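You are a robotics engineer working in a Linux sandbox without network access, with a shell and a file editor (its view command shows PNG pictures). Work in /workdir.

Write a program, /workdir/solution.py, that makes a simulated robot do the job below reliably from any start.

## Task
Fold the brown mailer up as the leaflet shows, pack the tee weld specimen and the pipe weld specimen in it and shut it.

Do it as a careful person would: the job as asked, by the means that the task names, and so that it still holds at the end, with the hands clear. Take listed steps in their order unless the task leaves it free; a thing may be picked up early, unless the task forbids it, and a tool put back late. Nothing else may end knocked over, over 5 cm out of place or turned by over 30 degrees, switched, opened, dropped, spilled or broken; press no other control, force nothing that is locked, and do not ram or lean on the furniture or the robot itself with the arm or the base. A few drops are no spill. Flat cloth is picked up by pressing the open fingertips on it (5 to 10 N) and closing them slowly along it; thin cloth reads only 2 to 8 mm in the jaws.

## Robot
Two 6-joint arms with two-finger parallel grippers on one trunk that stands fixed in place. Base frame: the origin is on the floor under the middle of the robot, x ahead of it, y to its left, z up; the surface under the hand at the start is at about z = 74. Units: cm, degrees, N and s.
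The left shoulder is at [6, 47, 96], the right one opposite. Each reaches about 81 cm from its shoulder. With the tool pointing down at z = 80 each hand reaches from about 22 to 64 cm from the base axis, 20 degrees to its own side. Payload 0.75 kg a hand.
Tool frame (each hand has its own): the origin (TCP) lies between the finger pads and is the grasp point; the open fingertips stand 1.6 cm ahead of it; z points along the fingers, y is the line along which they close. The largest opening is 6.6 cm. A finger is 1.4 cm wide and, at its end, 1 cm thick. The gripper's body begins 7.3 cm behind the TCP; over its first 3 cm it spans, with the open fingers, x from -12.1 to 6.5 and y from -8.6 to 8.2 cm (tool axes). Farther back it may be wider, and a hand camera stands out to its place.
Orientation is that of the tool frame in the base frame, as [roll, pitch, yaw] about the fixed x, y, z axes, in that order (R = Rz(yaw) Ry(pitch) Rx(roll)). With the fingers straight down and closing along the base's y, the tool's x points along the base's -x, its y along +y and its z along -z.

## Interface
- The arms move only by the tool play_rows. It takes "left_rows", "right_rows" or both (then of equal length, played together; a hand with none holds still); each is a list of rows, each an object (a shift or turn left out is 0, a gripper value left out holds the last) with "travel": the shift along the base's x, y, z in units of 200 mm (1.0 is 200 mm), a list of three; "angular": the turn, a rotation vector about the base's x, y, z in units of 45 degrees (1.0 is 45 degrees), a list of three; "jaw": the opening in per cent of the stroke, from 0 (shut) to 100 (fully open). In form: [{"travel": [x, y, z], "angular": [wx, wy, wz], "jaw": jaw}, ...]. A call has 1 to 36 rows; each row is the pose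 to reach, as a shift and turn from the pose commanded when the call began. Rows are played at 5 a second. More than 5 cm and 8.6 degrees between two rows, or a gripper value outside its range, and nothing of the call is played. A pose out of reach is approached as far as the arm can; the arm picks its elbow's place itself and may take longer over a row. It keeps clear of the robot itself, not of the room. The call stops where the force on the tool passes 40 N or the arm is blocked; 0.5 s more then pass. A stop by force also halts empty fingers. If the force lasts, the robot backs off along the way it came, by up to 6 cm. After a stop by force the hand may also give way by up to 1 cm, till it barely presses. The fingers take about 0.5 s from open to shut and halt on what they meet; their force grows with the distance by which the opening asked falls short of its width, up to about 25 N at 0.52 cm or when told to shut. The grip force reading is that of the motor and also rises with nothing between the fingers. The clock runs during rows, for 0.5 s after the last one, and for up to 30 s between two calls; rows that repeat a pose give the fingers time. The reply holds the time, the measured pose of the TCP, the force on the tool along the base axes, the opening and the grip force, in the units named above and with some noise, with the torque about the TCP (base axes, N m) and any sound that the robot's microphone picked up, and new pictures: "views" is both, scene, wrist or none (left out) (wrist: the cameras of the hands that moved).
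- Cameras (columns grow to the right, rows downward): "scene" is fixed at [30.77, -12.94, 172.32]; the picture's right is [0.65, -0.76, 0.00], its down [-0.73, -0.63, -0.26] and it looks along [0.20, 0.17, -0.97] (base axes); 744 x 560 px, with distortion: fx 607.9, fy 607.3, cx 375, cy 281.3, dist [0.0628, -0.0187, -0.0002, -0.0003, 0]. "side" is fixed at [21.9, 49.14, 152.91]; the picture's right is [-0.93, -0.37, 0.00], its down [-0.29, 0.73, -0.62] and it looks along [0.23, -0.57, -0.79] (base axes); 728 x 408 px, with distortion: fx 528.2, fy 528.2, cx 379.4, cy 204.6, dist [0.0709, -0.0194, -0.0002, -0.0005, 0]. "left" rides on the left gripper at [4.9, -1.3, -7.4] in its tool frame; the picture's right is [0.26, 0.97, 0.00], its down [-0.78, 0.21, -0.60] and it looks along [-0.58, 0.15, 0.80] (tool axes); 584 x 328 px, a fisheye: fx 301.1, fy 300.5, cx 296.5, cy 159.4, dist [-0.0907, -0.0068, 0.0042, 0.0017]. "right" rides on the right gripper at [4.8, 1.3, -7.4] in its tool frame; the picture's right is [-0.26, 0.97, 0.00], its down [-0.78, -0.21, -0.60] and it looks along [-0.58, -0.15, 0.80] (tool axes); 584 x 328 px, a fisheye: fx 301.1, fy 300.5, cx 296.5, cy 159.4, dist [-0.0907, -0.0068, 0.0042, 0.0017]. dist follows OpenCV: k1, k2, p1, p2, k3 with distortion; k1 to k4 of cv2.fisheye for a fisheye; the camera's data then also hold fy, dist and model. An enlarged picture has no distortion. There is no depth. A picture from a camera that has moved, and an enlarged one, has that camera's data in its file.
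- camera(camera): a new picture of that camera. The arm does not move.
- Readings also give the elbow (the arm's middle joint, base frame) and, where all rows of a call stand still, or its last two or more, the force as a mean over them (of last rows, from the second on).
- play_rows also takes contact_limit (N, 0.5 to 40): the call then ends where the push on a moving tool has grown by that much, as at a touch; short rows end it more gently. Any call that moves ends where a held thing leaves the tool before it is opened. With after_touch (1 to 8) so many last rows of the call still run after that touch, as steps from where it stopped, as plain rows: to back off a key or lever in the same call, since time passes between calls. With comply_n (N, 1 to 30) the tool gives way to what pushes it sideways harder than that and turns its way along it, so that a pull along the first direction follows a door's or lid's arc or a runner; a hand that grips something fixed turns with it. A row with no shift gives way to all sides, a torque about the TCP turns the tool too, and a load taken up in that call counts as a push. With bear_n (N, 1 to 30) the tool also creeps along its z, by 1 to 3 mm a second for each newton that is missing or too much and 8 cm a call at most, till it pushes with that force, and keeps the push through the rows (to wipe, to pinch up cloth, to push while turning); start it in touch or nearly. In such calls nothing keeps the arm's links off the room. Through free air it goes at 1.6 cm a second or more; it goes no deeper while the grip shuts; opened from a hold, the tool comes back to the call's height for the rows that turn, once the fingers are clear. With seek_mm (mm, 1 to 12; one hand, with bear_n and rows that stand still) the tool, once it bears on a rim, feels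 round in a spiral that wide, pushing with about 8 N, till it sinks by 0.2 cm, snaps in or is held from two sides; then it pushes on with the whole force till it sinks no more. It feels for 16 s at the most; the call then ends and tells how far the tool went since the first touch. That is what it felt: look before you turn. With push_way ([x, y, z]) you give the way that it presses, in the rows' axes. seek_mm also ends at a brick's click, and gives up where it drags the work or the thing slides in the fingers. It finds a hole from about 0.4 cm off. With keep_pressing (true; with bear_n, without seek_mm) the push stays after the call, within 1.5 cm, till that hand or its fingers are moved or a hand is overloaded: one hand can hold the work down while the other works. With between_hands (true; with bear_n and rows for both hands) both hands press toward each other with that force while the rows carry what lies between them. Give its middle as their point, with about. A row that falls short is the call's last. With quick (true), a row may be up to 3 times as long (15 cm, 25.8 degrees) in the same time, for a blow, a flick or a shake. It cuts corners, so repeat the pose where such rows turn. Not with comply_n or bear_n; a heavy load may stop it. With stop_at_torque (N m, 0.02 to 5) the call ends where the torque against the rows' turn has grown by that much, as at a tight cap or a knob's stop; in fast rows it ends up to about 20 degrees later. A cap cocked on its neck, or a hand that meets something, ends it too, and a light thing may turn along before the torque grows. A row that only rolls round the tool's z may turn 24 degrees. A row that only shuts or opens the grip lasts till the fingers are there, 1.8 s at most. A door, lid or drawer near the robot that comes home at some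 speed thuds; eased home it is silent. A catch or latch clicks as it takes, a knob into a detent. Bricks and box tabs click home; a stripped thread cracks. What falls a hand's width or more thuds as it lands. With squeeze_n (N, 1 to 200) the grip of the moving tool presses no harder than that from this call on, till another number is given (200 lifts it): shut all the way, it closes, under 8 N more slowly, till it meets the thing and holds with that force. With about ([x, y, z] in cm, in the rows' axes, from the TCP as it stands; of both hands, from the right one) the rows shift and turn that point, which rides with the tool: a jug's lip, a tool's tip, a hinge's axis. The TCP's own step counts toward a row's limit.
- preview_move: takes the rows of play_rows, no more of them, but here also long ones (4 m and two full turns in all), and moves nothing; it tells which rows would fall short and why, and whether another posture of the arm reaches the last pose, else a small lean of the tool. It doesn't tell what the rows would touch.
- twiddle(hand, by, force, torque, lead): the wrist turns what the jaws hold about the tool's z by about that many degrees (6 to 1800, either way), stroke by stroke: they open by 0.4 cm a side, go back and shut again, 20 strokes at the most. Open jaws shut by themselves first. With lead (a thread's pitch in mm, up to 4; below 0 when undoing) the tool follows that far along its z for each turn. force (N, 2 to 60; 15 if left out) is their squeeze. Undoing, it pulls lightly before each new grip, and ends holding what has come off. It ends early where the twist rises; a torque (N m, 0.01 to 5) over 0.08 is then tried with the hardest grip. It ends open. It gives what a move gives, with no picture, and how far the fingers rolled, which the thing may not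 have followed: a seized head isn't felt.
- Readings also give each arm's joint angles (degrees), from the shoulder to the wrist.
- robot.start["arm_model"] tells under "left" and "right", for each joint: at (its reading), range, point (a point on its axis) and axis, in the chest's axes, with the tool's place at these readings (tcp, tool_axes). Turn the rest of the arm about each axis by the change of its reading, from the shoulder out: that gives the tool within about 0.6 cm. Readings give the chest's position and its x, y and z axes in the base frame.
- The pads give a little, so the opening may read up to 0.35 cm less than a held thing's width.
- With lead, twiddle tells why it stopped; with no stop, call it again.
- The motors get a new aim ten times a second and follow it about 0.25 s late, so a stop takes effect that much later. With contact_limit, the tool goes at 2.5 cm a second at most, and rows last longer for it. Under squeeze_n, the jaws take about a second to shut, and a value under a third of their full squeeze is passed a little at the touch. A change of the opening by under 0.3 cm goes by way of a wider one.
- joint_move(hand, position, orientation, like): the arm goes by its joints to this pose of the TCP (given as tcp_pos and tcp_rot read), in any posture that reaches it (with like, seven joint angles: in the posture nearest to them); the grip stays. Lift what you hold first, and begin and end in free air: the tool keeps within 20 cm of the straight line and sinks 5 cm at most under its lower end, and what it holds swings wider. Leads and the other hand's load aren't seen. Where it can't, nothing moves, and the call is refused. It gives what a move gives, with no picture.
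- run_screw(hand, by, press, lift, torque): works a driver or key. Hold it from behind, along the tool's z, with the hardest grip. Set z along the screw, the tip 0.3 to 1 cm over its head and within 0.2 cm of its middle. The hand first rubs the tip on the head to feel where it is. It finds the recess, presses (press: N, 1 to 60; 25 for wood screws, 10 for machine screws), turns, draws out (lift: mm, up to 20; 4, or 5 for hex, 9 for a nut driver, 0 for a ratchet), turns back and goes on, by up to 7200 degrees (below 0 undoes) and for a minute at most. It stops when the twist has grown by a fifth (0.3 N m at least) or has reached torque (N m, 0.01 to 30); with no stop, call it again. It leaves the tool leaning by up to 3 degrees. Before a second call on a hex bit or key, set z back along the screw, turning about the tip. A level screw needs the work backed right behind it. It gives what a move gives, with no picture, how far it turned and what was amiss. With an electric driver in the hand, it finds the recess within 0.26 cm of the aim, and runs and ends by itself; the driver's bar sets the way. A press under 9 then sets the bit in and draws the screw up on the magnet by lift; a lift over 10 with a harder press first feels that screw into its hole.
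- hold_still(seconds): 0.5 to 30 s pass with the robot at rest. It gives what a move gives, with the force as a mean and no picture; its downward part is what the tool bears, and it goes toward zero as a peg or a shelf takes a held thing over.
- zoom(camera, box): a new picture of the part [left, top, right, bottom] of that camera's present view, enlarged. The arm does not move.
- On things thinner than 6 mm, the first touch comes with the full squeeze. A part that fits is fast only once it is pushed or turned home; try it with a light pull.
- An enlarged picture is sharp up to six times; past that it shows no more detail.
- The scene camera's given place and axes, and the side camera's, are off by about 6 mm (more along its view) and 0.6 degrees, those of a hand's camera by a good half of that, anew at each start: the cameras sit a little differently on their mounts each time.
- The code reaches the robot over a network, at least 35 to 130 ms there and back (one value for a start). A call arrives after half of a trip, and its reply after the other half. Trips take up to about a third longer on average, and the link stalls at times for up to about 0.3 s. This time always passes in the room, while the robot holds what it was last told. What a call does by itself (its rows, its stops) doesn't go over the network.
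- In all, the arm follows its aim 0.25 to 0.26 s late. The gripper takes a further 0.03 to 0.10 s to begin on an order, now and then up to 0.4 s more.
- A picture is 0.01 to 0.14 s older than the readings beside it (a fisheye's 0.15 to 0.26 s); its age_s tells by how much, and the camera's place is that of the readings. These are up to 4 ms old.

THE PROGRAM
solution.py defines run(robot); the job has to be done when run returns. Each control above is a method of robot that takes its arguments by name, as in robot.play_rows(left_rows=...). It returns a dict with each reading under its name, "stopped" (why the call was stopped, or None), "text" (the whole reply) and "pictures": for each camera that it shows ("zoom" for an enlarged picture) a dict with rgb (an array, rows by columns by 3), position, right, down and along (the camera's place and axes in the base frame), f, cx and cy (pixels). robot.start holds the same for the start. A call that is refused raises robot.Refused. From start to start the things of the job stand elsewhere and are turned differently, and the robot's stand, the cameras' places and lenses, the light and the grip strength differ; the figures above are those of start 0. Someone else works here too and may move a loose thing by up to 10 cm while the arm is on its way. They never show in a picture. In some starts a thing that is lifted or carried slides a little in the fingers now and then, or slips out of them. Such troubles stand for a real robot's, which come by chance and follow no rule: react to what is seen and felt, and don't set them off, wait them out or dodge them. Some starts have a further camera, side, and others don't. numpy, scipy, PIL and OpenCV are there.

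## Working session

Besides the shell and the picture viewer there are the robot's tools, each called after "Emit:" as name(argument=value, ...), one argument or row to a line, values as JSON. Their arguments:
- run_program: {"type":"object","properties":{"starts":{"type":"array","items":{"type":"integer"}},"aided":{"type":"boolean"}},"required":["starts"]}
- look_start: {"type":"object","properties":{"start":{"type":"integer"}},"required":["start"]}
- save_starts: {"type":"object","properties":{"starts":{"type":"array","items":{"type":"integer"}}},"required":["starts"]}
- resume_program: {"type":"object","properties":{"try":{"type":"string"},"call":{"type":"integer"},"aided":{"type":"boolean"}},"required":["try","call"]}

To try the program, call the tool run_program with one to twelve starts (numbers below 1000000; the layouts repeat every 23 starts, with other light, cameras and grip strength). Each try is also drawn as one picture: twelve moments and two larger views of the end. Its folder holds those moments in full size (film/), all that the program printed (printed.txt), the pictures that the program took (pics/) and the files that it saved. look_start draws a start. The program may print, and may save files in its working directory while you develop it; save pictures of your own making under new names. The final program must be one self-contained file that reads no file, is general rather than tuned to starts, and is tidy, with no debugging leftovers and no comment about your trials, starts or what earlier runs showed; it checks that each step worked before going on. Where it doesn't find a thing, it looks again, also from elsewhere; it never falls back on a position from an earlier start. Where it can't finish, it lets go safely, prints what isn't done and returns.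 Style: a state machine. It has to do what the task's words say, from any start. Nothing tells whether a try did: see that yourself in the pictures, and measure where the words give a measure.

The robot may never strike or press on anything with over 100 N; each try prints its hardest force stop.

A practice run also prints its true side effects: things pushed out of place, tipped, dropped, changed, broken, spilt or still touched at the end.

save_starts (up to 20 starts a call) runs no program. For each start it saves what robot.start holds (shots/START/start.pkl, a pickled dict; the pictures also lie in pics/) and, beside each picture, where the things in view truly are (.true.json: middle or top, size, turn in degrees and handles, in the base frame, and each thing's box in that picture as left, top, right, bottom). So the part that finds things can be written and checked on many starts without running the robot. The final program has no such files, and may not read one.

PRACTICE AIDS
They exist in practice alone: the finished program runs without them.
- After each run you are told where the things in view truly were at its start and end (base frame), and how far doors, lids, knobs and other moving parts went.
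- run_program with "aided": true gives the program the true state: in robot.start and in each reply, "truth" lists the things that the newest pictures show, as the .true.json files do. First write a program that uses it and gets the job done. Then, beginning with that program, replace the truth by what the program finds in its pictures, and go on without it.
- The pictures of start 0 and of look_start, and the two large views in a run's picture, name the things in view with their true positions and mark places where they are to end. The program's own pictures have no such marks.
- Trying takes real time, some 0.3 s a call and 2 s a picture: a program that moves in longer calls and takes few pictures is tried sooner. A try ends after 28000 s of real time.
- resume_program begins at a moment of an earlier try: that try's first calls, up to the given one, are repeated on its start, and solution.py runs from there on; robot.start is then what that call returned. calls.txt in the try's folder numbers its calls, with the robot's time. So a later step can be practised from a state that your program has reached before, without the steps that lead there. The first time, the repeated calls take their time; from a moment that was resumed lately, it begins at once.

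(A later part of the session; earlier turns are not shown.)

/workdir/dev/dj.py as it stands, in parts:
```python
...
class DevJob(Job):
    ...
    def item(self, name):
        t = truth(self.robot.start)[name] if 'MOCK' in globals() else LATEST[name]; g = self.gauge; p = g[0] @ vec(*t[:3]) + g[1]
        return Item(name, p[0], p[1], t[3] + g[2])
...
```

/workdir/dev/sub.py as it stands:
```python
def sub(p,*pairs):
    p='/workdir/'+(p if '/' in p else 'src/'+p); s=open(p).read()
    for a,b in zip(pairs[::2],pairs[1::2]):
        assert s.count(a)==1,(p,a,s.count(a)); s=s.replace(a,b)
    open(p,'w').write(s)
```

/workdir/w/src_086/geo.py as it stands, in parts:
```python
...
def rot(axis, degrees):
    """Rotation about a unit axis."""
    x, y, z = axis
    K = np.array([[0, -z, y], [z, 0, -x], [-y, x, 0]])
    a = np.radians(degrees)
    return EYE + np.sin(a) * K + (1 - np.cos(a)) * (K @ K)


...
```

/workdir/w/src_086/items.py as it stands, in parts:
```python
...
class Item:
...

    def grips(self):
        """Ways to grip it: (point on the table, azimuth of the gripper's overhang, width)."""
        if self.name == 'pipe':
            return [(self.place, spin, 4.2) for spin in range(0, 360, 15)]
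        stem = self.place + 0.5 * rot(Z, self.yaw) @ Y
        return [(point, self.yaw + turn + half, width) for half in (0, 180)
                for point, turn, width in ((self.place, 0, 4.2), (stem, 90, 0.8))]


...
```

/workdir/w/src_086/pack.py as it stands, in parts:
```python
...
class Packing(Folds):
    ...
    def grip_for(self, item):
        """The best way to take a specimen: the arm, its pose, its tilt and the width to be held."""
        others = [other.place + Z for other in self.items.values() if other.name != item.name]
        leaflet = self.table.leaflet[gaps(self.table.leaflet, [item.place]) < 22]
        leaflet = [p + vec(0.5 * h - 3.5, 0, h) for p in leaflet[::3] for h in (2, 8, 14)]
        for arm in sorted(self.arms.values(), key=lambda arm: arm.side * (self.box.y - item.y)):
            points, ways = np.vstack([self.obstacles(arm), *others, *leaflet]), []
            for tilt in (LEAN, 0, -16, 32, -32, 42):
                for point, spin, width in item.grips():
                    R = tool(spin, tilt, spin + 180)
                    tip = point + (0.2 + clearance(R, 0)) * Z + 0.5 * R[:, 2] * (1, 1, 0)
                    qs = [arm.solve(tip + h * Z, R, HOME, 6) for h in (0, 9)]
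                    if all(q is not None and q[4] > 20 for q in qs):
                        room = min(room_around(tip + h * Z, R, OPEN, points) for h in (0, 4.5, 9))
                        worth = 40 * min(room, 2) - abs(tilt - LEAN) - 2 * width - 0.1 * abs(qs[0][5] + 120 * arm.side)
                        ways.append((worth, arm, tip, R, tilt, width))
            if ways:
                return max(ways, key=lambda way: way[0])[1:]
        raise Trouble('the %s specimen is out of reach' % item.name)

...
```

```bash
cd /workdir; cat src/states.py src/room.py; cat dev/mockr.py; cat dev/mk2.py
```

```text
# ---------------------------------------------------------------- the state machine

State = namedtuple('State', 'name reached act loose back tries place')
SIDE = {1: 'right', -1: 'left'}


class Job(Packing):

    def __init__(self, robot):
        super().__init__(robot)
        self.tries, self.to_do, self.clicked = Counter(), [], set()
        self.troubled = False                       # whether the last attempt was cut short

    def angle(self, name):
        return self.box.angles[name]

    def upright(self, wall):
        """A wall that leans out lifts its ears against the rolled sides, so it gets a second fold first."""
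        least = (86.5, 86.5, 84, 75) if wall == 'back' else (84.5, 84.5, 75, 75)
        return self.angle(wall) > least[min(self.tries['folding the %s wall' % wall], 3)] and not self.angle('floor')

    def rolled(self, s):
        outer, top, inner = (self.angle(name) for name in sided(s, 'outer', 'top', 'inner'))
        return outer > 80 and top + inner > 160

    def locked(self, s):
        return self.rolled(s) and (s in self.clicked or self.tries['locking the %s side' % SIDE[s]] > 3)

    def shut(self):
        return self.angle('lid') + self.angle('back') > 170

    def in_the_way(self):
        """The specimens that lie where the work is done, or almost out of reach."""
        used = self.table.in_use(self.box)
        return [name for name, item in self.items.items() if gaps([item.place], used)[0] < 5
                or gaps([item.place], [arm.points[1] for arm in self.arms.values()])[0] > 55]

    def survey(self):
        for arm in self.arms.values():
            self.go(arm, self.park_pose(arm))
        view = colours(View(self.picture('scene')))
        view.position, view.axes = self.scene.position, self.scene.axes
        self.find_items(SPECIMENS)
        self.table = Table(view, self.box)

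    def clear(self):
        self.stow(self.in_the_way()[0])

    def fold_ears(self, s):
        self.hold_wall(-s, -2.6)
        for name in sided(s, 'fear', 'bear'):
            if self.angle(name) < 76:
                self.fold_ear(s, name)
        self.leave_wall(-s, -2.6)

    def start_side(self, s):
        self.hold_wall(-s, 5.5)
        self.raise_side(s)
        self.lower_side(s)
        self.leave_wall(-s, 5.5)

    def lock_side(self, s):
        self.hold_wall(-s, 5.5)
        if not self.rolled(-s) or self.rolled(s) or self.angle('back') < 85:
            self.straighten_back(s)
        clicks = self.clicks
        if self.rolled(s):
            self.straddle_side(s)
        elif sum(self.angle(name) for name in sided(s, 'top', 'inner')) > 50:
            self.roll_side(s, self.catch_side(s))
        else:
            self.raise_side(s)
            self.roll_side(s)
        self.press_side(s, clicks)
        if self.clicks > clicks:
            self.clicked.add(s)
        self.leave_wall(-s, 5.5)

    def states(self):
        """Each state: its goal, what is done to reach it, the creases that this moves, and the state to go back to."""
        angle, done = self.angle, []

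        def add(name, reached, act, loose=None, back=None, tries=3, place=None):
            done.append(State(name, reached, act, loose, back or name, tries, place))

        add('calibrating', lambda: self.scene is not None, self.calibrate)
        add('finding the specimens', lambda: self.table is not None, self.survey)
        add('making room', lambda: not self.in_the_way(), self.clear, tries=6)
        add('squaring the blank', lambda: angle('back') > 15 or self.box.near(self.table.flat, 1.5, 2.5, 5),
            lambda: self.drag(self.table.flat, self.tries['squaring the blank']), [], tries=10)
        add('raising a wing', lambda: angle('wingR') > 35 or angle('back') > 33, self.peel_wing, ['wingR'],
            'making room', 6)
        add('lifting the lid', lambda: angle('back') > 33, self.lift_lid, ['back', 'wingR'], 'making room', 4)
        add('setting the floor down', lambda: not angle('floor'), self.level_floor, ['floor'], tries=5)
        add('raising the front wall', lambda: angle('front') > 45 and not angle('floor'),
            lambda: self.raise_front(self.table.work), ['floor', 'front', 'back'], 'lifting the lid', 4)
        for wall, act in (('front', self.set_front), ('back', self.set_back)):
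            add('folding the %s wall' % wall, partial(self.upright, wall), act, ['floor', wall], 'setting the floor down', 4, 'work')
        for s, side in SIDE.items():
            ears = sided(s, 'fear', 'bear')
            add('folding the %s ears' % side, lambda ears=ears: min(map(angle, ears)) >= 76, partial(self.fold_ears, s),
                ears, tries=4, place='work')
        add('raising the left side', lambda: angle('outerL') > 28, partial(self.start_side, -1), ['outerL'], place='work')
        for s, side in SIDE.items():
            add('locking the %s side' % side, partial(self.locked, s), partial(self.lock_side, s),
                sided(s, 'outer', 'inner'), tries=5, place='work')
        for name in SPECIMENS:
            add('packing the %s specimen' % name, partial(self.in_box, name), partial(self.pack, name), [], tries=6,
                place='middle')
        for s, side in SIDE.items():
            wing = sided(s, 'wing')
            add('folding the %s wing' % side, lambda wing=wing: angle(wing[0]) > 80, partial(self.fold_wing, s), wing,
                place='middle')
        add('opening the lid', lambda: angle('lid') < 18 or self.shut(), self.open_lid, ['lid', 'tuck'], tries=5)
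        add('folding the tuck flap', lambda: angle('tuck') > 33, self.fold_tuck, ['tuck'], place='middle')
        add('shutting the lid', self.shut, self.shut_lid, ['lid', 'tuck'], 'opening the lid', 4, 'middle')
        return done

    def attempt(self, state):
        """Acts once and then looks at what has come of it."""
        before, self.troubled = copy.deepcopy(self.box), False
        try:
            state.act()
        except (Trouble, self.robot.Refused):
            self.troubled = True
            self.withdraw()
        if state.loose is not None or (self.troubled and self.box):
            self.look(state.loose or [], self.alternatives(before))
        for s in (1, -1):
            if self.box and self.rolled(s):
                self.firm.update(sided(s, 'outer', 'fear', 'bear'))
        if state.name.startswith('packing') and not state.reached():
            name = state.name.split()[2]
            if name not in self.look_inside(self.right):
                self.find_items([name])
        elif self.troubled and self.table and self.angle('back') < 33:
            self.find_items(SPECIMENS)

    def alternatives(self, before):
        """What the mailer may be like if the last step has not gone as expected."""
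        halfway = {name: (self.angle(name) + before.angles[name]) / 2 for name in CREASES}
        return [before.toward(self.box, f).bent(angles) for f in (0, 0.25, 0.5, 0.75, 1)
                for angles in (before.angles, halfway, self.box.angles)]

    def work(self):
        """Runs the states in turn."""
        states = self.states()
        names, tries, i = [state.name for state in states], self.tries, 0
        while i < len(states):
            state = states[i]
            self.to_do = names[i:]
            if state.reached():
                i += 1
                continue
            place = state.place and getattr(self.table, state.place)
            play = (1.5, 2, 3) if self.troubled else (2.8, 3, 6.5)
            if place and self.angle('lid') < 18 and not self.box.near(place, *play) and tries['sliding'] < 10:
                state = State('sliding', None, partial(self.slide, place), [], state.name, 10, None)
            tries[state.name] += 1
            if tries[state.name] > state.tries:
                raise Trouble('it did not work in %d tries' % state.tries)
            self.attempt(state)
            if not (state.reached and state.reached()):
                i = names.index(state.back)


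def run(robot):
    job = Job(robot)
    try:
        job.work()
    except (Trouble, robot.Refused) as trouble:
        job.withdraw()
        print('Stopped: %s. Not done: %s.' % (trouble, ', '.join(job.to_do)))


# ---------------------------------------------------------------- room to move in

def gripper_blocks(jaw):
    """The gripper as blocks in its own axes, from the tip: their middles and half sizes."""
    half = jaw / 2
    bounds = np.array([(-0.9, 0.9, half + 1.2, -3.2, 0), (-1.8, 1.8, half + 2.2, -6, -3.2), (-2.8, 2.8, half + 3.2, -8.9, -6),
                       (-2.8, 2.8, 8.6, -11.5, -8.9), (-3.6, 6.5, 2.6, -11.5, -8.9), (-12.1, 0, 2.4, -15, -8.9),
                       (-3.5, 3.5, 3.5, -24, -11.5)])
    low, high = np.c_[bounds[:, 0], -bounds[:, 2], bounds[:, 3]], bounds[:, [1, 2, 4]]
    return (low + high) / 2, (high - low) / 2


LATTICE = np.array([(x, y, z) for x in (-1, 0, 1) for y in np.linspace(-1, 1, 5) for z in (-1, 0, 1)])


def gripper_points(tip, R, jaw):
    middles, halves = gripper_blocks(jaw)
    return tip + (middles[:, None] + halves[:, None] * LATTICE).reshape(-1, 3) @ R.T


def room_around(tip, R, jaw, points):
    """The gripper's distance from the points, from the robot's trunk and, but for its fingers, from the table."""
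    middles, halves = gripper_blocks(jaw)
    own = gripper_points(tip, R, jaw)
    room = min(own[2 * len(LATTICE):, 2].min() - TABLE, np.maximum(own[:, 0] - 16, own[:, 2] - 83).min() - 1.5)
    local = (points - tip) @ R
    local = local[np.abs(local - (0, 0, -10)).max(1) < 20]
    return min(room, (np.abs(local[:, None] - middles) - halves).max(2).min(initial=9))


def face_points(outline, spacing=1.5):
    grid = np.mgrid[-21:22:spacing, -12:27:spacing, 0:1].reshape(3, -1).T
    return np.r_[grid[within(outline, grid)], edge_points(outline, 1.0)[0]]


FACES = {name: face_points(panel[3]) for name, panel in PANELS.items()}


def card_points(box):
    places = placements(box.angles)
    return box.world(np.concatenate([FACES[name] @ R.T + t for name, (R, t) in places.items()]))


def clearance(R, jaw):
    """How far the lowest corner of the fingers lies under their middle."""
    return abs(R[2, 1]) * (1.0 + jaw / 2) + abs(R[2, 0]) * 0.7


def against(point, normal, R):
    """The pose in which the shut fingers' end touches a face at a point."""
    n = np.abs(normal @ R)
    return point + normal * (0.7 * n[0] + n[1] + CARD / 2), R, 0.0
"""random layouts in the kinematic mock: mockr.py FIRST LAST"""
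import sys,os,re
src=open('/workdir/dev/mock.py').read().split("G['Arm'].order_for")[0].replace("/workdir/solution.py","/workdir/w/sol_mock.py")
exec(src)
G['Arm'].order_for=lambda self,q,way: self.chain(q-self.offset)[:2]
T0=G['Table']
for seed in range(int(sys.argv[1]),int(sys.argv[2])):
    r=np.random.default_rng(seed); st=[0,2,3,14,17,19,20][seed%7]
    m=Mock(st); old=copy.deepcopy(m.box)
    while True:
        b=Box(r.uniform(25,41),r.uniform(-16,16),r.uniform(-170,-10))
        if card_points(b)[:,0].min()>12: break
    its=[]
    for s in (1,-1):
        while True:
            p=b.world(s*r.uniform(15,36),r.uniform(0,28),0) if r.random()<.7 else vec(r.uniform(30,70),-s*r.uniform(10,46),74)
            if 4<gaps([p],card_points(b))[0] and 28<p[0]<71 and abs(p[1])<47 and np.hypot(p[0],p[1])<73 and (not its or np.linalg.norm(p-its[0])>12) and np.hypot(p[0]-6,abs(p[1])-47)<70: break
        its.append(p)
    if r.random()<.3: its=its[::-1]
    m.box=b
    m.things=[dict(name='brown mailer',centre=[b.x,b.y,74.1],yaw=b.yaw,tilt=0)]+[dict(name=n+' weld specimen',centre=[*p[:2],74.8],yaw=r.uniform(-180,180),tilt=0) for n,p in zip(('tee','pipe'),its)]
    m.start['truth']=m.things
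    G['Table']=type('Table',(T0,),{'__init__':lambda s,v,box: T0.__init__(s,v,old)})
    G['LOG']=open(f'log{seed}.txt','w'); G['LATEST'].clear(); G['MOCK']=m
    try: G['run'](m)
    except Exception as e: print('EXC',repr(e))
    G['LOG'].flush(); L=open(f'log{seed}.txt').read().split('\n')
    print(seed,'box(%.0f %.0f %.0f)'%(b.x,b.y,b.yaw),'tee(%.0f %.0f) pipe(%.0f %.0f)'%(*its[0][:2],*its[1][:2]),''.join(l[3] for l in L if l.startswith('>>')),'j2min %.0f'%min(f[h][3][1] for f in m.trace for h in HANDS),*dict.fromkeys(l[:110] for l in L if l.startswith(('!! trou','== G','== C'))),flush=True)
"""mk2.py [final] [true] [stop=STATE] [resume=RUNDIR:CALL] -> solution.py"""
import sys,glob,base64,zlib,ast,os
os.chdir('/workdir'); o=dict((a.split('=',1)+[1])[:2] for a in sys.argv[1:])
s=''.join(open(f'src/{p}.py').read() for p in 'geo arm see cali room fit items hands folds pack states'.split())
if 'final' not in o:
    res=''
    if 'resume' in o:
        r,n=o['resume'].split(':'); d=sorted(glob.glob(f'runs/{r}'))[0]; res=base64.b64encode(zlib.compress(open(f'{d}/state{int(n):03d}.pkl','rb').read())).decode()
    s+=f'\n\nRESUME={res!r}\nSTOP={o.get("stop","")!r}\nSYNC={o.get("sync","")!r}\nHACK={o.get("hack","")!r}\n'+open('dev/over.py').read()
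ast.parse(s); open('solution.py','w').write(s)
```

```bash
cd /workdir; sed -i "s|open('solution.py','w').write(s)|open(o.get('out','solution.py'),'w').write(s)|" dev/mk2.py; python3 dev/mk2.py 'stop=lifting the lid' out=w/sol_mock.py; cmp solution.py w/solution_087.py && echo same; cat dev/mock.py; cat dev/sub.py; sed -n 1,205p src/hands.py
```

```text
same
"""Kinematic stand-in: python3 dev/mock.py START  (runs solution.py in w/mock)"""
import sys,os,pickle,json,copy
WD='/workdir/w/mock'+(sys.argv[1] if len(sys.argv)>2 else ''); os.makedirs(WD,exist_ok=True); os.chdir(WD)
G={'__name__':'sol'}; exec(compile(open('/workdir/solution.py').read(),'solution.py','exec'),G); globals().update({k:v for k,v in G.items() if not k.startswith('__')})
class Refused(Exception): pass
class Mock:
    Refused=Refused
    def __init__(s,st):
        s.start=pickle.load(open(f'/workdir/shots/{st}/start.pkl','rb')); s.t=0; s.n=0; s.np=0
        s.things=json.load(open(f'/workdir/shots/{st}/pics/000_scene.true.json'))['things']; s.start['truth']=s.things
        t=[t for t in s.things if t['name']=='brown mailer'][0]; s.box=Box(*t['centre'][:2],t['yaw'])
        s.a={h:Arm(h,s.start) for h in HANDS}; s.cmd={h:a.read for h,a in s.a.items()}; s.q={h:a.q.copy() for h,a in s.a.items()}; s.jaw={h:6.6 for h in HANDS}
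        s.mount={}
        for h,a in s.a.items():
            v=View(s.start['pictures'][h]); p,R=a.read; s.mount[h]=((v.position-p)@R,R.T@v.axes)
        s.trace=[]; s.boxes={}
    def reply(s,text='click'):
        r=dict(stopped=None,text=text,clock=s.t,pictures={},truth=s.things); s.n+=1
        for h,a in s.a.items():
            p,R=a.chain(s.q[h])[:2]; p[2]=max(p[2],74.0+1.0*abs(R[2,1])*(1+s.jaw[h]/2)+0.7*abs(R[2,0]))
            r.update({h+'_tcp_pos':list(p-1.6*R[:,2]),h+'_tcp_rot':list(Rotation.from_matrix(R).as_euler('xyz',degrees=True)),h+'_joint angles':list(np.insert(s.q[h],2,0)),h+'_finger_gap':max(s.jaw[h],getattr(s,'width',0.3)),h+'_ft_force':[0,0,0],h+'_gripper_force':0})
        return r
    def joint_move(s,hand,position,orientation,like=None):
        R=from_euler(orientation); p=vec(*position)+1.6*R[:,2]; q=s.a[hand].solve(p,R,vec(*like)[JOINTS],0)
        assert q is not None; s.q[hand]=q; s.cmd[hand]=(p,R); s.t+=2; return s.reply()
    def play_rows(s,left_rows=None,right_rows=None,views=None,**k):
        json.dumps([left_rows,right_rows,k]); out={}
        for h,rows in (('left',left_rows),('right',right_rows)):
            if rows is None: continue
            assert 1<=len(rows)<=36; p0,R0=s.cmd[h]; p0=p0-1.6*R0[:,2]; pl,Rl=p0,R0; out[h]=[]
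            for r in rows:
                p=p0+20*vec(*r['travel']); R=rot_of(np.radians(45*vec(*r['angular'])))@R0
                assert np.linalg.norm(p-pl)<=5 and np.degrees(np.linalg.norm(rotvec(R@Rl.T)))<=8.6,'row too long'; pl,Rl=p,R
                q=s.a[h].solve(p+1.6*R[:,2],R,s.q[h],0); assert q is not None,('reach',h,p); s.q[h]=q; s.jaw[h]=r['jaw']*.066; s.cmd[h]=(p+1.6*R[:,2],R); out[h].append((*s.cmd[h],s.jaw[h],q))
        assert len({len(v) for v in out.values()})==1
        n=len(next(iter(out.values())))
        for i in range(n): s.trace.append({h:out[h][i] if h in out else (*s.cmd[h],s.jaw[h],s.q[h]) for h in HANDS}|{'tag':G.get('TAG',[''])[0],'call':s.n+1})
        s.t+=0.5+0.2*n; r=s.reply()
        if views in('wrist','both'): r['pictures']={h:s.pic(h) for h in out}
        return r
    def hold_still(s,seconds): s.t+=seconds; return s.reply()
    def pic(s,cam,box=None):
        p=dict(s.start['pictures'][cam]); s.np+=1
        if cam in HANDS:
            t,R=s.a[cam].chain(s.q[cam])[:2]; ax=R@s.mount[cam][1]; p.update(position=t+R@s.mount[cam][0],right=ax[:,0],down=ax[:,1],along=ax[:,2])
        if box is not None:
            k=744/(box[2]-box[0]); p=dict(p,f=p['f']*k,fy=None,cx=(p['cx']-box[0])*k,cy=(p['cy']-box[1])*k,dist=None,model=None,rgb=np.zeros((int((box[3]-box[1])*k),744,3),np.uint8))
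        v=View(p); im=np.full_like(p['rgb'],200); pl=placements(s.box.angles)
        for n in NAMES:
            P=s.box.world(edge_points(PANELS[n][3],0.1)[0]@pl[n][0].T+pl[n][1]); cv2.fillPoly(im,[np.round(np.clip(v.project(P),-3e3,3e3)*16).astype(np.int32)],(190,150,100),cv2.LINE_AA,4)
        p['rgb']=im; return p
    def camera(s,camera): s.n+=1; return dict(pictures={camera:s.pic(camera)},text='',truth=s.things)
    def zoom(s,camera,box): s.n+=1; return dict(pictures={'zoom':s.pic(camera,box)},text='',truth=s.things)
G['Arm'].order_for=lambda self,q,way: self.chain(q-self.offset)[:2]
m=Mock(int(sys.argv[1])); G['MOCK']=m; G['run'](m); print('calls',m.n,'pictures',m.np,'time',round(m.t))
if len(sys.argv)<3 or sys.argv[2]=='c': exec(open('/workdir/dev/clear.py').read())
if os.environ.get('ELBOW'):
    cal={}
    for l in open('log.txt'):
        mm=re.match(r'  (\S+) #(\d+)',l)
        if mm: cal[int(mm.group(2))]=mm.group(1)
    worst={}
    for f in m.trace:
        for h in HANDS:
            k=(f['tag'],cal.get(f['call'],'?'),h); worst[k]=min(worst.get(k,99),f[h][3][1])
    print([(k,round(v)) for k,v in worst.items() if v<float(os.environ['ELBOW'])])
def sub(p,*pairs):
    p='/workdir/'+(p if '/' in p else 'src/'+p); s=open(p).read()
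    for a,b in zip(pairs[::2],pairs[1::2]):
        assert s.count(a)==1,(p,a,s.count(a)); s=s.replace(a,b)
    open(p,'w').write(s)


# ---------------------------------------------------------------- moving about the mailer and looking at it

CALIBRATION = ((0, 0, 0, 27), (-45, 10, -50, 24), (-80, 25, -90, 22), (-165, 15, -70, 24), (-110, 0, 0, 22),
               (70, 15, -70, 24), (0, 35, -90, 22), (0, 20, -10, 20), (20, 0, 0, 18), (-30, 40, -120, 20))
PARKING = ((30, 38, 92), (26, 16, 104), (38, 52, 102))
LOOKOUTS = (((22, -4.5, 19), (160, 25, 160)), ((20, 0, 22), (172, 25, 172)))
SQUARE = -90.0


class Hands(Body):
    """Places and azimuths are given in the box frame for the right side; s = -1 mirrors them."""

    def __init__(self, robot):
        super().__init__(robot)
        self.box = None                             # the mailer as last seen, or as expected since
        self.scene = None                           # the scene camera, once it has been set against the arms
        self.table = None
        self.firm = {'floor', 'topR', 'innerR', 'topL', 'innerL'}

    def hand(self, s):
        return self.right if s > 0 else self.left

    def at(self, s, x, y, z):
        return self.box.world(s * x, y, z)

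    def way(self, x, y, z):
        return self.box.R @ vec(x, y, z)

    def facing(self, s, spin, tilt=0.0, toward=0.0):
        return self.box.R @ (tool(spin, tilt, toward) if s > 0 else tool(180 - spin, tilt, 180 - toward))

    def leaning(self, lean, R):
        """Tool axes turned about the long creases, the fingers toward the lid's side."""
        return rot(self.way(1, 0, 0), lean) @ R

    def on(self, name, s, x, y, **angles):
        """A point of a panel, given on the flat blank, and the normal of the panel's outer face."""
        R, t = placements({**self.box.angles, **angles})[name]
        return self.box.world(R @ vec(s * x, y, 0) + t), -self.box.R @ R[:, 2]

    def park_pose(self, arm, which=0):
        return vec(*PARKING[which]) * (1, arm.side, 1), tool(0), OPEN

    def look_pose(self, s, which=0):
        (x, y, z), (spin, tilt, toward) = LOOKOUTS[which]
        frame = Box(np.clip(self.box.x, 34, 42), np.clip(self.box.y, -5, 5), SQUARE)
        R = tool(spin, tilt, toward) if s > 0 else tool(180 - spin, tilt, 180 - toward)
        return frame.world(s * x, y, z), frame.R @ R, OPEN

    # ------------------------------------------------------------ free air

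    def obstacles(self, arm):
        card, other = card_points(self.box), self.hand(arm.side)
        return np.r_[card[card[:, 2] > TABLE + 1], gripper_points(*other.aim, other.jaw)]

    def route(self, arm, goal):
        """Stops through free air to a pose: straight if there is room, else by a detour on the hand's own side."""
        s, points, (tip, R), found = -arm.side, self.obstacles(arm), arm.aim, []
        goal = tuple(old if new is None else new for new, old in zip((*goal, None, None), (tip, R, arm.jaw)))
        detours = [[]]

        def room(stop):
            """An upper arm that leans far back could meet what stands behind the robot."""
            return min(room_around(*stop[:3], points), (stop[3][1] + 22) / 3)

        for aside in (self.at(s, 24, -4, 14), self.at(s, 31, -2, 16), self.at(s, 36, 6, 18)):
            back, over = (tip - 8 * R[:, 2],), (goal[0] - 8 * goal[1][:, 2], goal[1])
            detours += [[(aside,)], [(aside, goal[1])], [(aside,), (aside, goal[1])], [back, (aside, goal[1]), over],
                        [back, (aside,), (aside, goal[1]), over]]
        for detour in detours:
            try:
                stops = self.plan({arm: detour + [goal]})[arm]
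            except Trouble:
                continue
            found.append((min(map(room, stops)), stops))
            if found[-1][0] >= min(1.8, room((tip, R, arm.jaw, arm.aim_q)), room(stops[-1])) - 0.3:
                break
        if not found:
            raise Trouble('the %s hand cannot reach %s' % (arm.name, np.round(goal[0], 1)))
        return max(found, key=lambda way: way[0])[1]

    def travel(self, goals, **options):
        """goals: arm -> pose."""
        self.follow({arm: self.route(arm, goal) for arm, goal in goals.items()}, **options)

    def rise(self, *arms, by=4.0):
        self.move({arm: [(arm.aim[0] + by * Z,)] for arm in arms}, speed=8)

    def withdraw(self):
        """Lets go of whatever the fingers hold and draws both hands back, the one that steadies the mailer last."""
        for arm in sorted(self.arms.values(), key=lambda arm: arm not in self.moved):
            tip, R = arm.aim
            jaw = min(max(arm.gap, arm.jaw) + 2.0, OPEN)
            for back in (-8 * R[:, 2] + 2 * Z, 7 * Z, -4 * R[:, 2], 3 * Z):
                try:
                    self.go(arm, (tip + 0.5 * Z, R, jaw), (tip + back,), speed=6, squeeze_n=200)
                    break
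                except (Trouble, self.robot.Refused):
                    continue

    def press(self, spots, level=CARD, give=0.6):
        """Sets hands down on the card or the table until their arms give way by so much. spots: arm -> (point, R, jaw).

        Returns how much higher than expected each hand has come to rest.
        """
        def pose(arm, height):
            point, R, jaw = spots[arm]
            return point + 1.3 * min(height, 0) * R[:, 2] * (1, 1, 0) + (level + clearance(R, jaw) + height) * Z, R, jaw

        self.move({arm: [pose(arm, 3), pose(arm, 0.8)] for arm in spots})
        self.settle(*spots)
        soft = {arm: arm.softness(arm.aim_q) for arm in spots}
        self.move({arm: [pose(arm, -soft[arm] * max(give + 0.1, 0.5))] for arm in spots}, speed=2.5, hold=1)
        felt = {arm: arm.pose()[0][2] - pose(arm, 0)[0][2] for arm in spots}
        if max(felt.values()) > 0.8:
            raise Trouble('something lies under the fingers')
        light = {arm: [pose(arm, max(felt[arm], -0.7) - soft[arm] * give - 0.05)] for arm in spots
                 if arm.error()[2] < soft[arm] * give - 0.1}
        if light:
            self.move(light, speed=2.5, hold=1)
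        return felt

    # ------------------------------------------------------------ looking

    def overhead(self, middle, radius):
        """An enlarged picture from the scene camera."""
        camera = self.scene or View(self.robot.start['pictures']['scene'])
        half = min(radius * camera.f[0] / np.linalg.norm(middle - camera.position), camera.h / 2)
        column, row = np.clip(camera.project(middle), half / 2, (camera.w - half / 2, camera.h - half / 2))
        corners = np.clip([column - half, row - half, column + half, row + half], 0, (camera.w, camera.h) * 2)
        view = colours(View(self.robot.zoom(camera='scene', box=corners.astype(int).tolist())['pictures']['zoom']))
        view.position, view.axes = camera.position, camera.axes
        return view

    def find_mailer(self):
        for which in range(len(PARKING)):
            for arm in self.arms.values():
                self.jump(arm, *self.park_pose(arm, which)[:2])
            box, share = find_blank(colours(View(self.picture('scene'))))
            if share > 0.4:
                return box
        raise Trouble('the flat mailer was not found')

    def shoot(self, arm, box):
        """Pictures of the flat blank from one hand in many postures."""
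        shots, s = [], arm.side
        for spin, tilt, toward, height in CALIBRATION:
            R = tool(spin * s, tilt, toward * s)
            sight = R @ unit((-0.58, 0.15 * s, 0.8))
            tip = box.origin + vec(3, 4 * s, 0) - sight * height / max(-sight[2], 0.6) - R @ vec(4.9, 0, -9)
            tip[0], tip[2] = np.clip(tip[0], 28, 42), max(tip[2], TABLE + 8)
            while arm.solve(tip, R, HOME, 5) is None and tip[1] * s < 40:
                tip[1] += 2 * s
            self.go(arm, (tip, R))
            self.wait(0.7)
            shots.append(Shot(arm, self.picture(arm.name)))
        self.go(arm, self.park_pose(arm))
        shots = [shot for shot in shots if shot.measure(box)]
        if len(shots) < 6:
            raise Trouble('the %s hand saw too little of the mailer' % arm.name)
        return shots

    def calibrate(self):
        """Finds the errors of both arms and of the scene camera, with the flat blank as the target."""
        box = self.find_mailer()
        for arm in self.arms.values():
            self.go(arm, self.park_pose(arm))
        before = self.overhead(box.world(0, 6, 0), 32)
        register(before, box)
        shots = self.shoot(self.left, box) + self.shoot(self.right, box)
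        view = self.overhead(box.world(0, 6, 0), 32)
        view.position, view.axes = before.position, before.axes
        if not see_box([view], [box], (), CREASES)[0].near(box, 0.4, 0.4, 1.0):
            raise Trouble('the mailer has been moved')
        box = fit_arms([self.left, self.right], box, shots)
        if register(view, box) < 0.5:
            raise Trouble('the scene camera does not show the mailer clearly')
        self.box, self.scene = box, View(self.robot.start['pictures']['scene'])
        self.scene.position, self.scene.axes = view.position, view.axes

    def look(self, loose=(), others=()):
        """Finds the mailer anew. loose: the creases that have been worked on; others: what else it may be like."""
        found = []
        for which in range(len(LOOKOUTS)):
            with suppress(Trouble):
                self.travel({self.hand(s): self.look_pose(s, which) for s in (1, -1)})
            self.wait(0.7)
            for arm in self.arms.values():
                if np.linalg.norm(arm.error()) > 0.8:
                    self.recover(arm)
            views = [Shot(arm, self.picture(arm.name)).view for arm in self.arms.values()]
            views.append(self.overhead(self.box.world(0, 3, 4), 32))
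            firm = {name for name in self.firm if name.replace('top', 'inner') not in loose}
            for doubtful in (loose, [name for name in CREASES if name not in firm and 'top' not in name]):
                found.append(see_box(views, [self.box, *others], doubtful, firm))
                box, share = max(found, key=lambda sight: sight[1])
                if share > 0.48:
                    break
            if share > 0.48:
                break
        if share < 0.35:
            raise Trouble('the mailer is not seen clearly')
        self.box = box if box.angles['floor'] > 5 else box.bent({'floor': 0.0})
```

```bash
cd /workdir; cat dev/over.py; nproc; ls shots | head -50
```

```text
import pickle, traceback, sys, time, base64, zlib
np.set_printoptions(precision=2, suppress=True, linewidth=190)
LOG = open('log.txt', 'w')
def log(*a):
    LOG.write(' '.join(str(x) for x in a).replace('np.float64', '') + '\n'); LOG.flush()
SHORT = {'front wall': 'front', 'back wall': 'back', 'lid': 'lid', 'tuck flap': 'tuck'}
for _n, _s in (('right', 'R'), ('left', 'L')):
    SHORT.update({_n + ' front ear': 'fear' + _s, _n + ' back ear': 'bear' + _s, _n + ' lid wing': 'wing' + _s,
                  _n + ' outer wall': 'outer' + _s, _n + ' wall top': 'top' + _s, _n + ' inner wall': 'inner' + _s})
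def truth(reply):
    out = {}
    for t in reply.get('truth', []):
        n = t['name'].replace('brown mailer', '').strip()
        if t['name'] == 'brown mailer': out['box'] = (*t['centre'], t['yaw'], t['tilt'])
        elif n in SHORT and 'now' in t: out[SHORT[n]] = t['now']
        elif 'specimen' in n: out[n.split()[0]] = (*t['centre'], t['yaw'], t['tilt'])
    return out
LATEST = {}; TAG = ['']; MOCKED = lambda: 'MOCK' in globals()
SKIP = {'lead_tuck', 'play', 'follow', 'move', 'go', 'f', 'take', 'wait', 'sweep', 'travel', 'rise', '<dictcomp>', '<listcomp>', '<lambda>'}
def caller():
    f = sys._getframe(2); via = ''
    while f.f_code.co_name in SKIP:
        via = f.f_code.co_name if f.f_code.co_name in ('wait', 'sweep', 'travel', 'rise') else via
        f = f.f_back
    return f.f_code.co_name + ('.' + via if via else '')
class Spy:
    def __init__(self, robot): self.r = robot; self.n = 0; self.start = robot.start; self.Refused = robot.Refused; self.shown = {}; self.pending = None; LATEST.update(truth(robot.start))
    def __getattr__(self, k):
        def f(**a):
            try: out = getattr(self.r, k)(**a)
            except self.Refused as e:
                log('!! refused', k, str(e)[:200]); raise
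            self.n += 1; LATEST.update(truth(out)); self.clock = out.get('clock', 0)
            if out.get('stopped') or 'out of reach' in out.get('text', ''): log('!! #%d' % self.n, str(out.get('stopped'))[:90], [l[:90] for l in out['text'].split('\n') if 'reach' in l])
            if 'force on the tool' in str(out.get('stopped')): log('   TEXT', ' / '.join(l for l in out['text'].split('\n') if 'stopped' in l or 'force' in l or 'torque' in l)[:900])
            for l in out.get('text', '').split('\n'):
                if not MOCKED() and any(w in l.lower() for w in ('click', 'thud', 'heard')): log('   sound #%d' % self.n, l[:100])
            return out
        return f
    def changes(self):
        o = ''
        for k, v in LATEST.items():
            old = self.shown.get(k)
            if isinstance(v, tuple):
                if old is None or np.abs((vec(*v) - old) * (5, 5, 5, 0.7, 0.7)).max() > 1.2: o += ' %s(%.1f %.1f %.1f %.0f %.0f)' % (k, *v); self.shown[k] = v
            elif abs(v - (old or 0)) > 1.5: o += ' %s=%.0f' % (k, v); self.shown[k] = v
        return o
class Stop(Exception): pass
class DevJob(Job):
    gauge = None
    def note(self, arms):
        name = caller()
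        if not self.box or name == 'settle': return
        o = '%s #%d t%.0f ' % (name, self.robot.n, self.reply['clock'])
        for arm in arms:
            F = np.linalg.norm(self.reply.get(arm.name + '_ft_force', 0))
            o += '%s%s e%s g%.1f %s' % (arm.name[0], self.box.local(arm.pose()[0]).round(1), (arm.error() @ self.box.R).round(1), arm.gap, 'F%.0f ' % F if F > 18 else '')
        for arm in self.arms.values():
            F = vec(*self.reply.get(arm.name + '_ft_force', (0, 0, 0)))
            if arm not in arms and np.linalg.norm(F) > 16: o += '(%s F%s e%s) ' % (arm.name[0], (F @ self.box.R).round(0), (arm.error() @ self.box.R).round(1))
        log(' ', re.sub(r' +', ' ', o).replace('[ ', '[').replace(' ]', ']') + '|' + self.robot.changes())
    def play(self, steps, **k):
        if MOCKED() and self.box: MOCK.boxes[MOCK.n + 1] = copy.deepcopy(self.box)
        try: return super().play(steps, **k)
        finally: self.note(steps)
    def to_gauge(self, t):
        g = self.gauge; p = g[0] @ vec(*t[:3]) + g[1]
        return p[0], p[1], t[3] + g[2]
    def calibrate(self):
        super().calibrate()
        if 'box' in LATEST:
            t = LATEST['box']; d = self.box.yaw - t[3]; D = rot(Z, d)
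            self.gauge = (D, self.box.origin - D @ vec(t[0], t[1], 74), d)
        log('cal', [a.offset.round(1) for a in self.arms.values()], self.box.origin, round(self.box.yaw, 1), LATEST.get('box'))
    def survey(self):
        super().survey()
        if MOCKED(): self.table = Table(colours(View(self.robot.start['pictures']['scene'])), self.box); self.table.bare = table_grid(1.0, (28, 60), (-50, 50)).reshape(-1, 3); self.table.barred = []; self.table.flat.y = self.table.work.y = -6 if self.box.yaw < -150 else 0
        log('table flat', self.table.flat.origin, 'leaflet', len(self.table.leaflet), self.table.leaflet[:, 0].min(initial=99), 'in way', self.in_the_way())
    def grip_for(self, item):
        out = super().grip_for(item); log('   grip', item.name, out[0].name, 'tilt', out[3], 'width', out[4])
        if MOCKED(): MOCK.width = out[4]
        return out
    def check_grip(self, *a):
        if not MOCKED(): super().check_grip(*a)
    def keep(self, kind, views, **more):
        def lean(v): return {k: x for k, x in v.__dict__.items() if k not in ('light', 'brown')}
        t = {k: self.to_gauge(v) + (v[2], v[4]) if isinstance(v, tuple) and self.gauge else v for k, v in LATEST.items()}
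        pickle.dump(dict(views=[lean(v) for v in views], truth=t, box=self.box and self.box.__dict__, **more), open('%s%03d.pkl' % (kind, self.robot.n), 'wb'))
    def look(self, loose=(), others=()):
        if MOCKED(): MOCK.box = copy.deepcopy(self.box)
        global see_box
        real, rec = see_box, []
        def spy(views, guesses, loose, firm):
            out = (copy.deepcopy(guesses[0]), 1.0) if MOCKED() else real(views, guesses, loose, firm); rec.append(round(float(out[1]), 2))
            if len(rec) % 2 and not MOCKED(): self.keep('look', views, guesses=[g.__dict__ for g in guesses], loose=loose, firm=firm)
            return out
        see_box = spy
        try: super().look(loose, others)
        finally: see_box = real
        b = self.box; o = 'LOOK #%d q%s (%.1f %.1f %.0f) ' % (self.robot.n, rec, b.x, b.y, b.yaw) + ' '.join('%s=%.0f' % (k, b.angles[k]) for k in loose)
        if self.gauge and not MOCKED():
            t = self.to_gauge(LATEST['box']); e = vec(b.x - t[0], b.y - t[1], wrap(b.yaw - t[2]))
            o += ' | err' + (' %s' % e if np.abs(e * (1, 1, 0.2)).max() > 0.25 else '') + ''.join(' %s%+.0f' % (k, b.angles[k] - LATEST.get(k, 0)) for k in CREASES[1:] if abs(b.angles[k] - LATEST.get(k, 0)) > (12 if k[:3] in ('top', 'inn') else 4.5))
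        log(o)
    def hand_view(self, arm):
        v = super().hand_view(arm)
        if not MOCKED(): self.keep('hand', [v], caller=caller(), items={k: i.__dict__ for k, i in self.items.items()})
        return v
    def find_items(self, names):
        if MOCKED():
            for n in names: self.items.setdefault(n, Item(n, *self.to_gauge(LATEST[n])))
            return
        super().find_items(names); log('ITEMS #%d' % self.robot.n, *[self.item_error(self.items[n]) for n in names])
    def close_look(self, arm, item):
        if MOCKED(): return item
        seen = super().close_look(arm, item); log('CLOSE #%d' % self.robot.n, self.item_error(seen) if seen else 'err(9 9 9) none'); return seen
    def look_inside(self, arm):
        tip = arm.aim[0]
        if MOCKED():
            self.travel({arm: (self.at(1, 0, -2, 10), self.box.R @ tool(270, LEAN, 90), OPEN)}); n = TAG[0].split()[2]; self.items[n] = Item(n, *tip[:2]); return [n]
        out = super().look_inside(arm); log('INSIDE #%d' % self.robot.n, *[self.item_error(self.items[n]) for n in out])
        if self.gauge:
            for n in SPECIMENS:
                t = Item(n, *self.to_gauge(LATEST[n]))
                if self.on_floor(t) and n not in out: log('!! missed inside', n)
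        return out
    def item_error(self, i):
        t = self.to_gauge(LATEST[i.name]) if self.gauge else (i.x, i.y, i.yaw)
        return '%s(%.1f %.1f %.0f) m%.2f err(%.1f %.1f %.0f)' % (i.name, i.x, i.y, i.yaw, i.merit, i.x - t[0], i.y - t[1], wrap(i.yaw - t[2]) if i.name == 'tee' else 0)
    def attempt(self, state):
        if STOP and state.name.startswith(STOP): raise Stop()
        TAG[0] = state.name; self.save(state.name)
        log('>>', state.name, '#%d t%.0f' % (self.robot.n, self.reply['clock']))
        def act():
            try: state.act()
            except (Trouble, self.robot.Refused) as e:
                log('!! trouble:', str(e)[:100], '@', [f.name for f in traceback.extract_tb(sys.exc_info()[2]) if f.name not in SKIP][1:]); raise
        super().attempt(state._replace(act=act))
        if state.reached and not state.reached(): log('!! not reached:', state.name)
    def lead_tuck(self, stages):
        if self.__dict__.get('weak') and stages[-1][0] > 60 and self.tries['shutting the lid'] < 3:
            stages = [(a, min(b, 98), max(c, 0.2), d) for a, b, c, d in stages]
        super().lead_tuck(stages)
    def save(self, name):
        def pack(v):
            if isinstance(v, (View, Box, Arm, Item, Table)): return ('OBJ', type(v).__name__, {k: pack(x) for k, x in v.__dict__.items() if k not in ('rgb', 'light', 'brown')})
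            return {k: pack(x) for k, x in v.items()} if type(v) is dict else v
        d = {k: pack(v) for k, v in self.__dict__.items() if k not in ('robot', 'reply', 'left', 'right', 'moved')}
        pickle.dump((self.robot.n, name, d), open('state%03d.pkl' % self.robot.n, 'wb'))
    def states(self):
        states = super().states()
        if self.__dict__.get('begin'):
            i = [s.name for s in states].index(self.begin)
            states = [s._replace(reached=lambda: True) if k < min(i, len(states) - 3) and i > 8 else s for k, s in enumerate(states)]
        return states
def unpack(v):
    if isinstance(v, tuple) and len(v) == 3 and isinstance(v[0], str) and v[0] == 'OBJ':
        o = object.__new__(globals()[v[1]]); o.__dict__ = unpack(v[2]); return o
    return {k: unpack(x) for k, x in v.items()} if type(v) is dict else v

def run(robot):
    robot = Spy(robot)
    try:
        if RESUME:
            robot.n, name, d = pickle.loads(zlib.decompress(base64.b64decode(RESUME)))
            job = DevJob.__new__(DevJob); job.__dict__.update(unpack(d)); job.robot = robot; job.reply = dict(clock=0)
            job.left, job.right = job.arms['left'], job.arms['right']; job.begin = name if name != 'sliding' else job.to_do[0]
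            if job.table: job.table.__dict__.setdefault('middle', Box(35.5, 0, SQUARE))
            if MOCKED():
                for h, a in job.arms.items(): a.offset = a.offset * 0; a.aim_q = a.solve(*a.aim); MOCK.q[h] = a.aim_q; MOCK.cmd[h] = a.order = a.aim; MOCK.jaw[h] = a.jaw
                MOCK.n = robot.n
            job.__dict__.setdefault('moved', []); job.__dict__.setdefault('troubled', False); job.__dict__.setdefault('clicked', set()); job.firm.add('floor')
            exec(HACK)
            if SYNC:
                job.take(robot.start); job.withdraw() if [job.recover(a) for a in job.arms.values()] else 0; job.look(SYNC.split(','))
        else:
            job = DevJob(robot)
        job.work(); robot.hold_still(seconds=30); robot.camera(camera='scene'); log('== DONE t%.0f' % job.reply['clock'], {k: LATEST.get(k) for k in ('lid', 'tuck', 'front', 'back')})
    except Stop:
        log('== stop t%.0f' % job.reply['clock'])
    except (Trouble, robot.Refused) as e:
        log('== GAVE UP', e, job.to_do[0]); job.withdraw()
    except Exception:
        log('== CRASH', traceback.format_exc()[-900:])
2
0
1
10
11
12
13
14
15
16
17
18
19
2
20
200
201
202
203
204
205
206
207
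208
209
21
210
211
212
213
214
215
216
217
218
219
22
220
221
222
223
224
225
226
227
228
229
23
230
231
232
```

```bash
cd /workdir; sed -n 1,30p src/geo.py; cat > /tmp/e.py <<'E'
exec(open('dev/sub.py').read())
sub('items.py', '''    def grips(self):
        """Ways to grip it: (point on the table, azimuth of the gripper's overhang, width)."""
''', '''    def grips(self, askew):
        """Ways to grip it: (point on the table, azimuth of the gripper's overhang, width).

        Fingers that close askew on the tee's stem turn it into line.
        """
''', '''        stem = self.place + 0.5 * rot(Z, self.yaw) @ Y
        return [(point, self.yaw + turn + half, width) for half in (0, 180)
                for point, turn, width in ((self.place, 0, 4.2), (stem, 90, 0.8))]
''', '''        stem = self.place + (0.8 if askew else 0.5) * rot(Z, self.yaw) @ Y
        holds = ((stem, 68, 0.8), (stem, 112, 0.8)) if askew else ((self.place, 0, 4.2), (stem, 90, 0.8))
        return [(point, self.yaw + turn + half, width) for half in (0, 180) for point, turn, width in holds]
''')
sub('pack.py', '''        for arm in sorted(self.arms.values(), key=lambda arm: arm.side * (self.box.y - item.y)):
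''', '''        arms = sorted(self.arms.values(), key=lambda arm: arm.side * (self.box.y - item.y))
        for askew, arm in product((False, True), arms):
''', 'item.grips():', 'item.grips(askew):')
E
python3 /tmp/e.py; grep -n "^import\|^from" src/*.py
```

```text
"""Folds the brown mailer, packs the two weld specimens in it and shuts it."""
import copy
import re
from collections import Counter, namedtuple
from contextlib import suppress
from functools import partial

import cv2
import numpy as np
from scipy.optimize import least_squares
from scipy.spatial import cKDTree
from scipy.spatial.transform import Rotation

HANDS = ('left', 'right')
TABLE = 74.0
EYE = np.eye(3)
X, Y, Z = EYE


# ---------------------------------------------------------------- geometry

def vec(*a):
    return np.array(a, float)


def unit(v):
    v = np.asarray(v, float)
    return v / np.linalg.norm(v)


src/geo.py:2:import copy
src/geo.py:3:import re
src/geo.py:4:from collections import Counter, namedtuple
src/geo.py:5:from contextlib import suppress
src/geo.py:6:from functools import partial
src/geo.py:8:import cv2
src/geo.py:9:import numpy as np
src/geo.py:10:from scipy.optimize import least_squares
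src/geo.py:11:from scipy.spatial import cKDTree
src/geo.py:12:from scipy.spatial.transform import Rotation
```

```bash
cd /workdir; python3 - <<'E'
exec(open('dev/sub.py').read())
sub('geo.py','from functools import partial\n','from functools import partial\nfrom itertools import product\n')
E
python3 dev/mk2.py 'stop=lifting the lid' out=w/sol_mock.py
export OMP_NUM_THREADS=1
(for s in 7 13 0 ; do python3 dev/mockr.py $s $((s+1)); done) > /tmp/a.txt 2>&1 &
(for s in 42 57 35 43; do python3 dev/mockr.py $s $((s+1)); done) > /tmp/b.txt 2>&1; wait; cat /tmp/a.txt /tmp/b.txt; ls -d w/mock*; cat w/mock0/log0.txt | head -40
```

```text
7 box(35 13 -46) tee(67 14) pipe(28 40) cfmmmmmm j2min -26 !! trouble: the tee specimen is out of reach @ ['clear', 'stow', 'pick', 'hover', 'grip_for', 'grip_for'] == GAVE UP it did not work in 6 tries making room
13 box(39 11 -40) tee(69 21) pipe(44 41) cfmsr j2min -14
0 box(35 -7 -163) tee(31 36) pipe(63 -10) cfmssssssssss j2min -26 !! trouble: the left hand cannot follow the mailer @ ['drag', 'drag_path'] == GAVE UP it did not work in 10 tries squaring the blank
42 box(37 -2 -33) tee(66 12) pipe(32 32) cfmmmmmm j2min -20 !! trouble: the tee specimen is out of reach @ ['clear', 'stow', 'pick', 'hover', 'grip_for', 'grip_for'] == GAVE UP it did not work in 6 tries making room
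57 box(36 -1 -35) tee(65 -12) pipe(28 21) cfmmsr j2min -14
35 box(40 -13 -170) tee(40 -45) pipe(39 13) cfmssssssssss j2min -19 !! trouble: the left hand cannot follow the mailer @ ['drag', 'drag_path'] == GAVE UP it did not work in 10 tries squaring the blank
43 box(35 -15 -167) tee(54 -44) pipe(31 14) cfmssssssssss j2min -26 !! trouble: the left hand cannot follow the mailer @ ['drag', 'drag_path'] == GAVE UP it did not work in 10 tries squaring the blank
w/mock
w/mock0
w/mock1
w/mock10
w/mock11
w/mock12
w/mock13
w/mock14
w/mock15
w/mock16
w/mock17
w/mock18
w/mock19
w/mock2
w/mock20
w/mock21
w/mock22
w/mock3
w/mock30
w/mock35
w/mock4
w/mock42
w/mock43
w/mock5
w/mock57
w/mock6
w/mock7
w/mock8
w/mock9
>> calibrating #0 t0
cal [array([ 0.1,  0.1, -0. , -0. , -0. ,  0.1]), array([ 0. , -0. ,  0.1, -0. , -0.1,  0.1])] [35.13 -7.38 74.  ] -163.5 (35.19138699714327, -7.36682515955615, 74.1, -163.44423617020885, 0)
>> finding the specimens #69 t81
  survey #70 t82 l[-8. -45. 18.] e[0. 0. -0.] g6.6 | box(35.2 -7.4 74.1 -163 0) tee(31.3 36.3 74.8 131 0) pipe(62.6 -10.1 74.8 15 0)
  survey #71 t83 r[13.6 27.9 18.] e[0. -0. -0.] g6.6 |
table flat [35. -6. 74.] leaflet 123 74.0 in way ['pipe']
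>> making room #72 t83
   grip pipe right tilt 32 width 4.2
  hover.travel #73 t88 r[-25.8 10.3 9.6] e[0. 0. 0.] g6.6 |
  hover #74 t89 r[-25.8 10.3 4.6] e[0. 0. -0.] g6.6 |
  hover #75 t89 r[-25.8 10.3 4.6] e[0. 0. -0.] g6.6 |
  pick #77 t91 r[-25.8 10.3 0.6] e[0. 0. 0.] g6.6 |
  pick #78 t93 r[-25.8 10.3 0.6] e[0. 0. 0.] g4.2 |
  pick #79 t94 r[-25.8 10.3 3.6] e[0. 0. 0.] g4.2 |
  stow #80 t98 r[-12.7 31.3 0.8] e[-0. -0. 0.] g4.2 |
  let_go #81 t100 r[-12.7 31.3 0.8] e[-0. -0. 0.] g5.4 |
  stow.rise #82 t102 r[-12.7 31.3 8.8] e[0. 0. 0.] g5.4 |
  stow.travel #83 t107 r[13.6 27.9 18.] e[0. -0. -0.] g6.6 |
>> squaring the blank #83 t107
!! trouble: the left hand cannot follow the mailer @ ['drag', 'drag_path']
  withdraw #84 t109 r[13.6 27.9 28.] e[0. 0. -0.] g6.6 |
  withdraw #85 t111 l[-8. -45. 28.] e[0. -0. -0.] g6.6 |
  look.travel #86 t117 r[9.9 17.5 19.] e[-0. 0. 0.] g6.6 l[-2.6 -24.7 19.] e[-0. -0. 0.] g6.6 |
LOOK #90 q[1.0] (35.1 -7.4 -163) 
!! not reached: squaring the blank
>> squaring the blank #90 t118
!! trouble: the left hand cannot follow the mailer @ ['drag', 'drag_path']
  withdraw #91 t120 l[-2.4 -28. 28.3] e[-0. -0. -0.] g6.6 |
  withdraw #92 t122 r[11.9 20.2 28.3] e[0. 0. -0.] g6.6 |
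  look.travel #93 t124 r[9.9 17.5 19.] e[-0. 0. 0.] g6.6 l[-2.6 -24.7 19.] e[-0. -0. 0.] g6.6 |
LOOK #97 q[1.0] (35.1 -7.4 -163) 
!! not reached: squaring the blank
>> squaring the blank #97 t124
!! trouble: the left hand cannot follow the mailer @ ['drag', 'drag_path']
  withdraw #98 t127 l[-2.4 -28. 28.3] e[-0. -0. -0.] g6.6 |
  withdraw #99 t129 r[11.9 20.2 28.3] e[0. 0. -0.] g6.6 |
  look.travel #100 t130 r[9.9 17.5 19.] e[-0. 0. 0.] g6.6 l[-2.6 -24.7 19.] e[-0. -0. 0.] g6.6 |
LOOK #104 q[1.0] (35.1 -7.4 -163) 
!! not reached: squaring the blank
>> squaring the blank #104 t131
```

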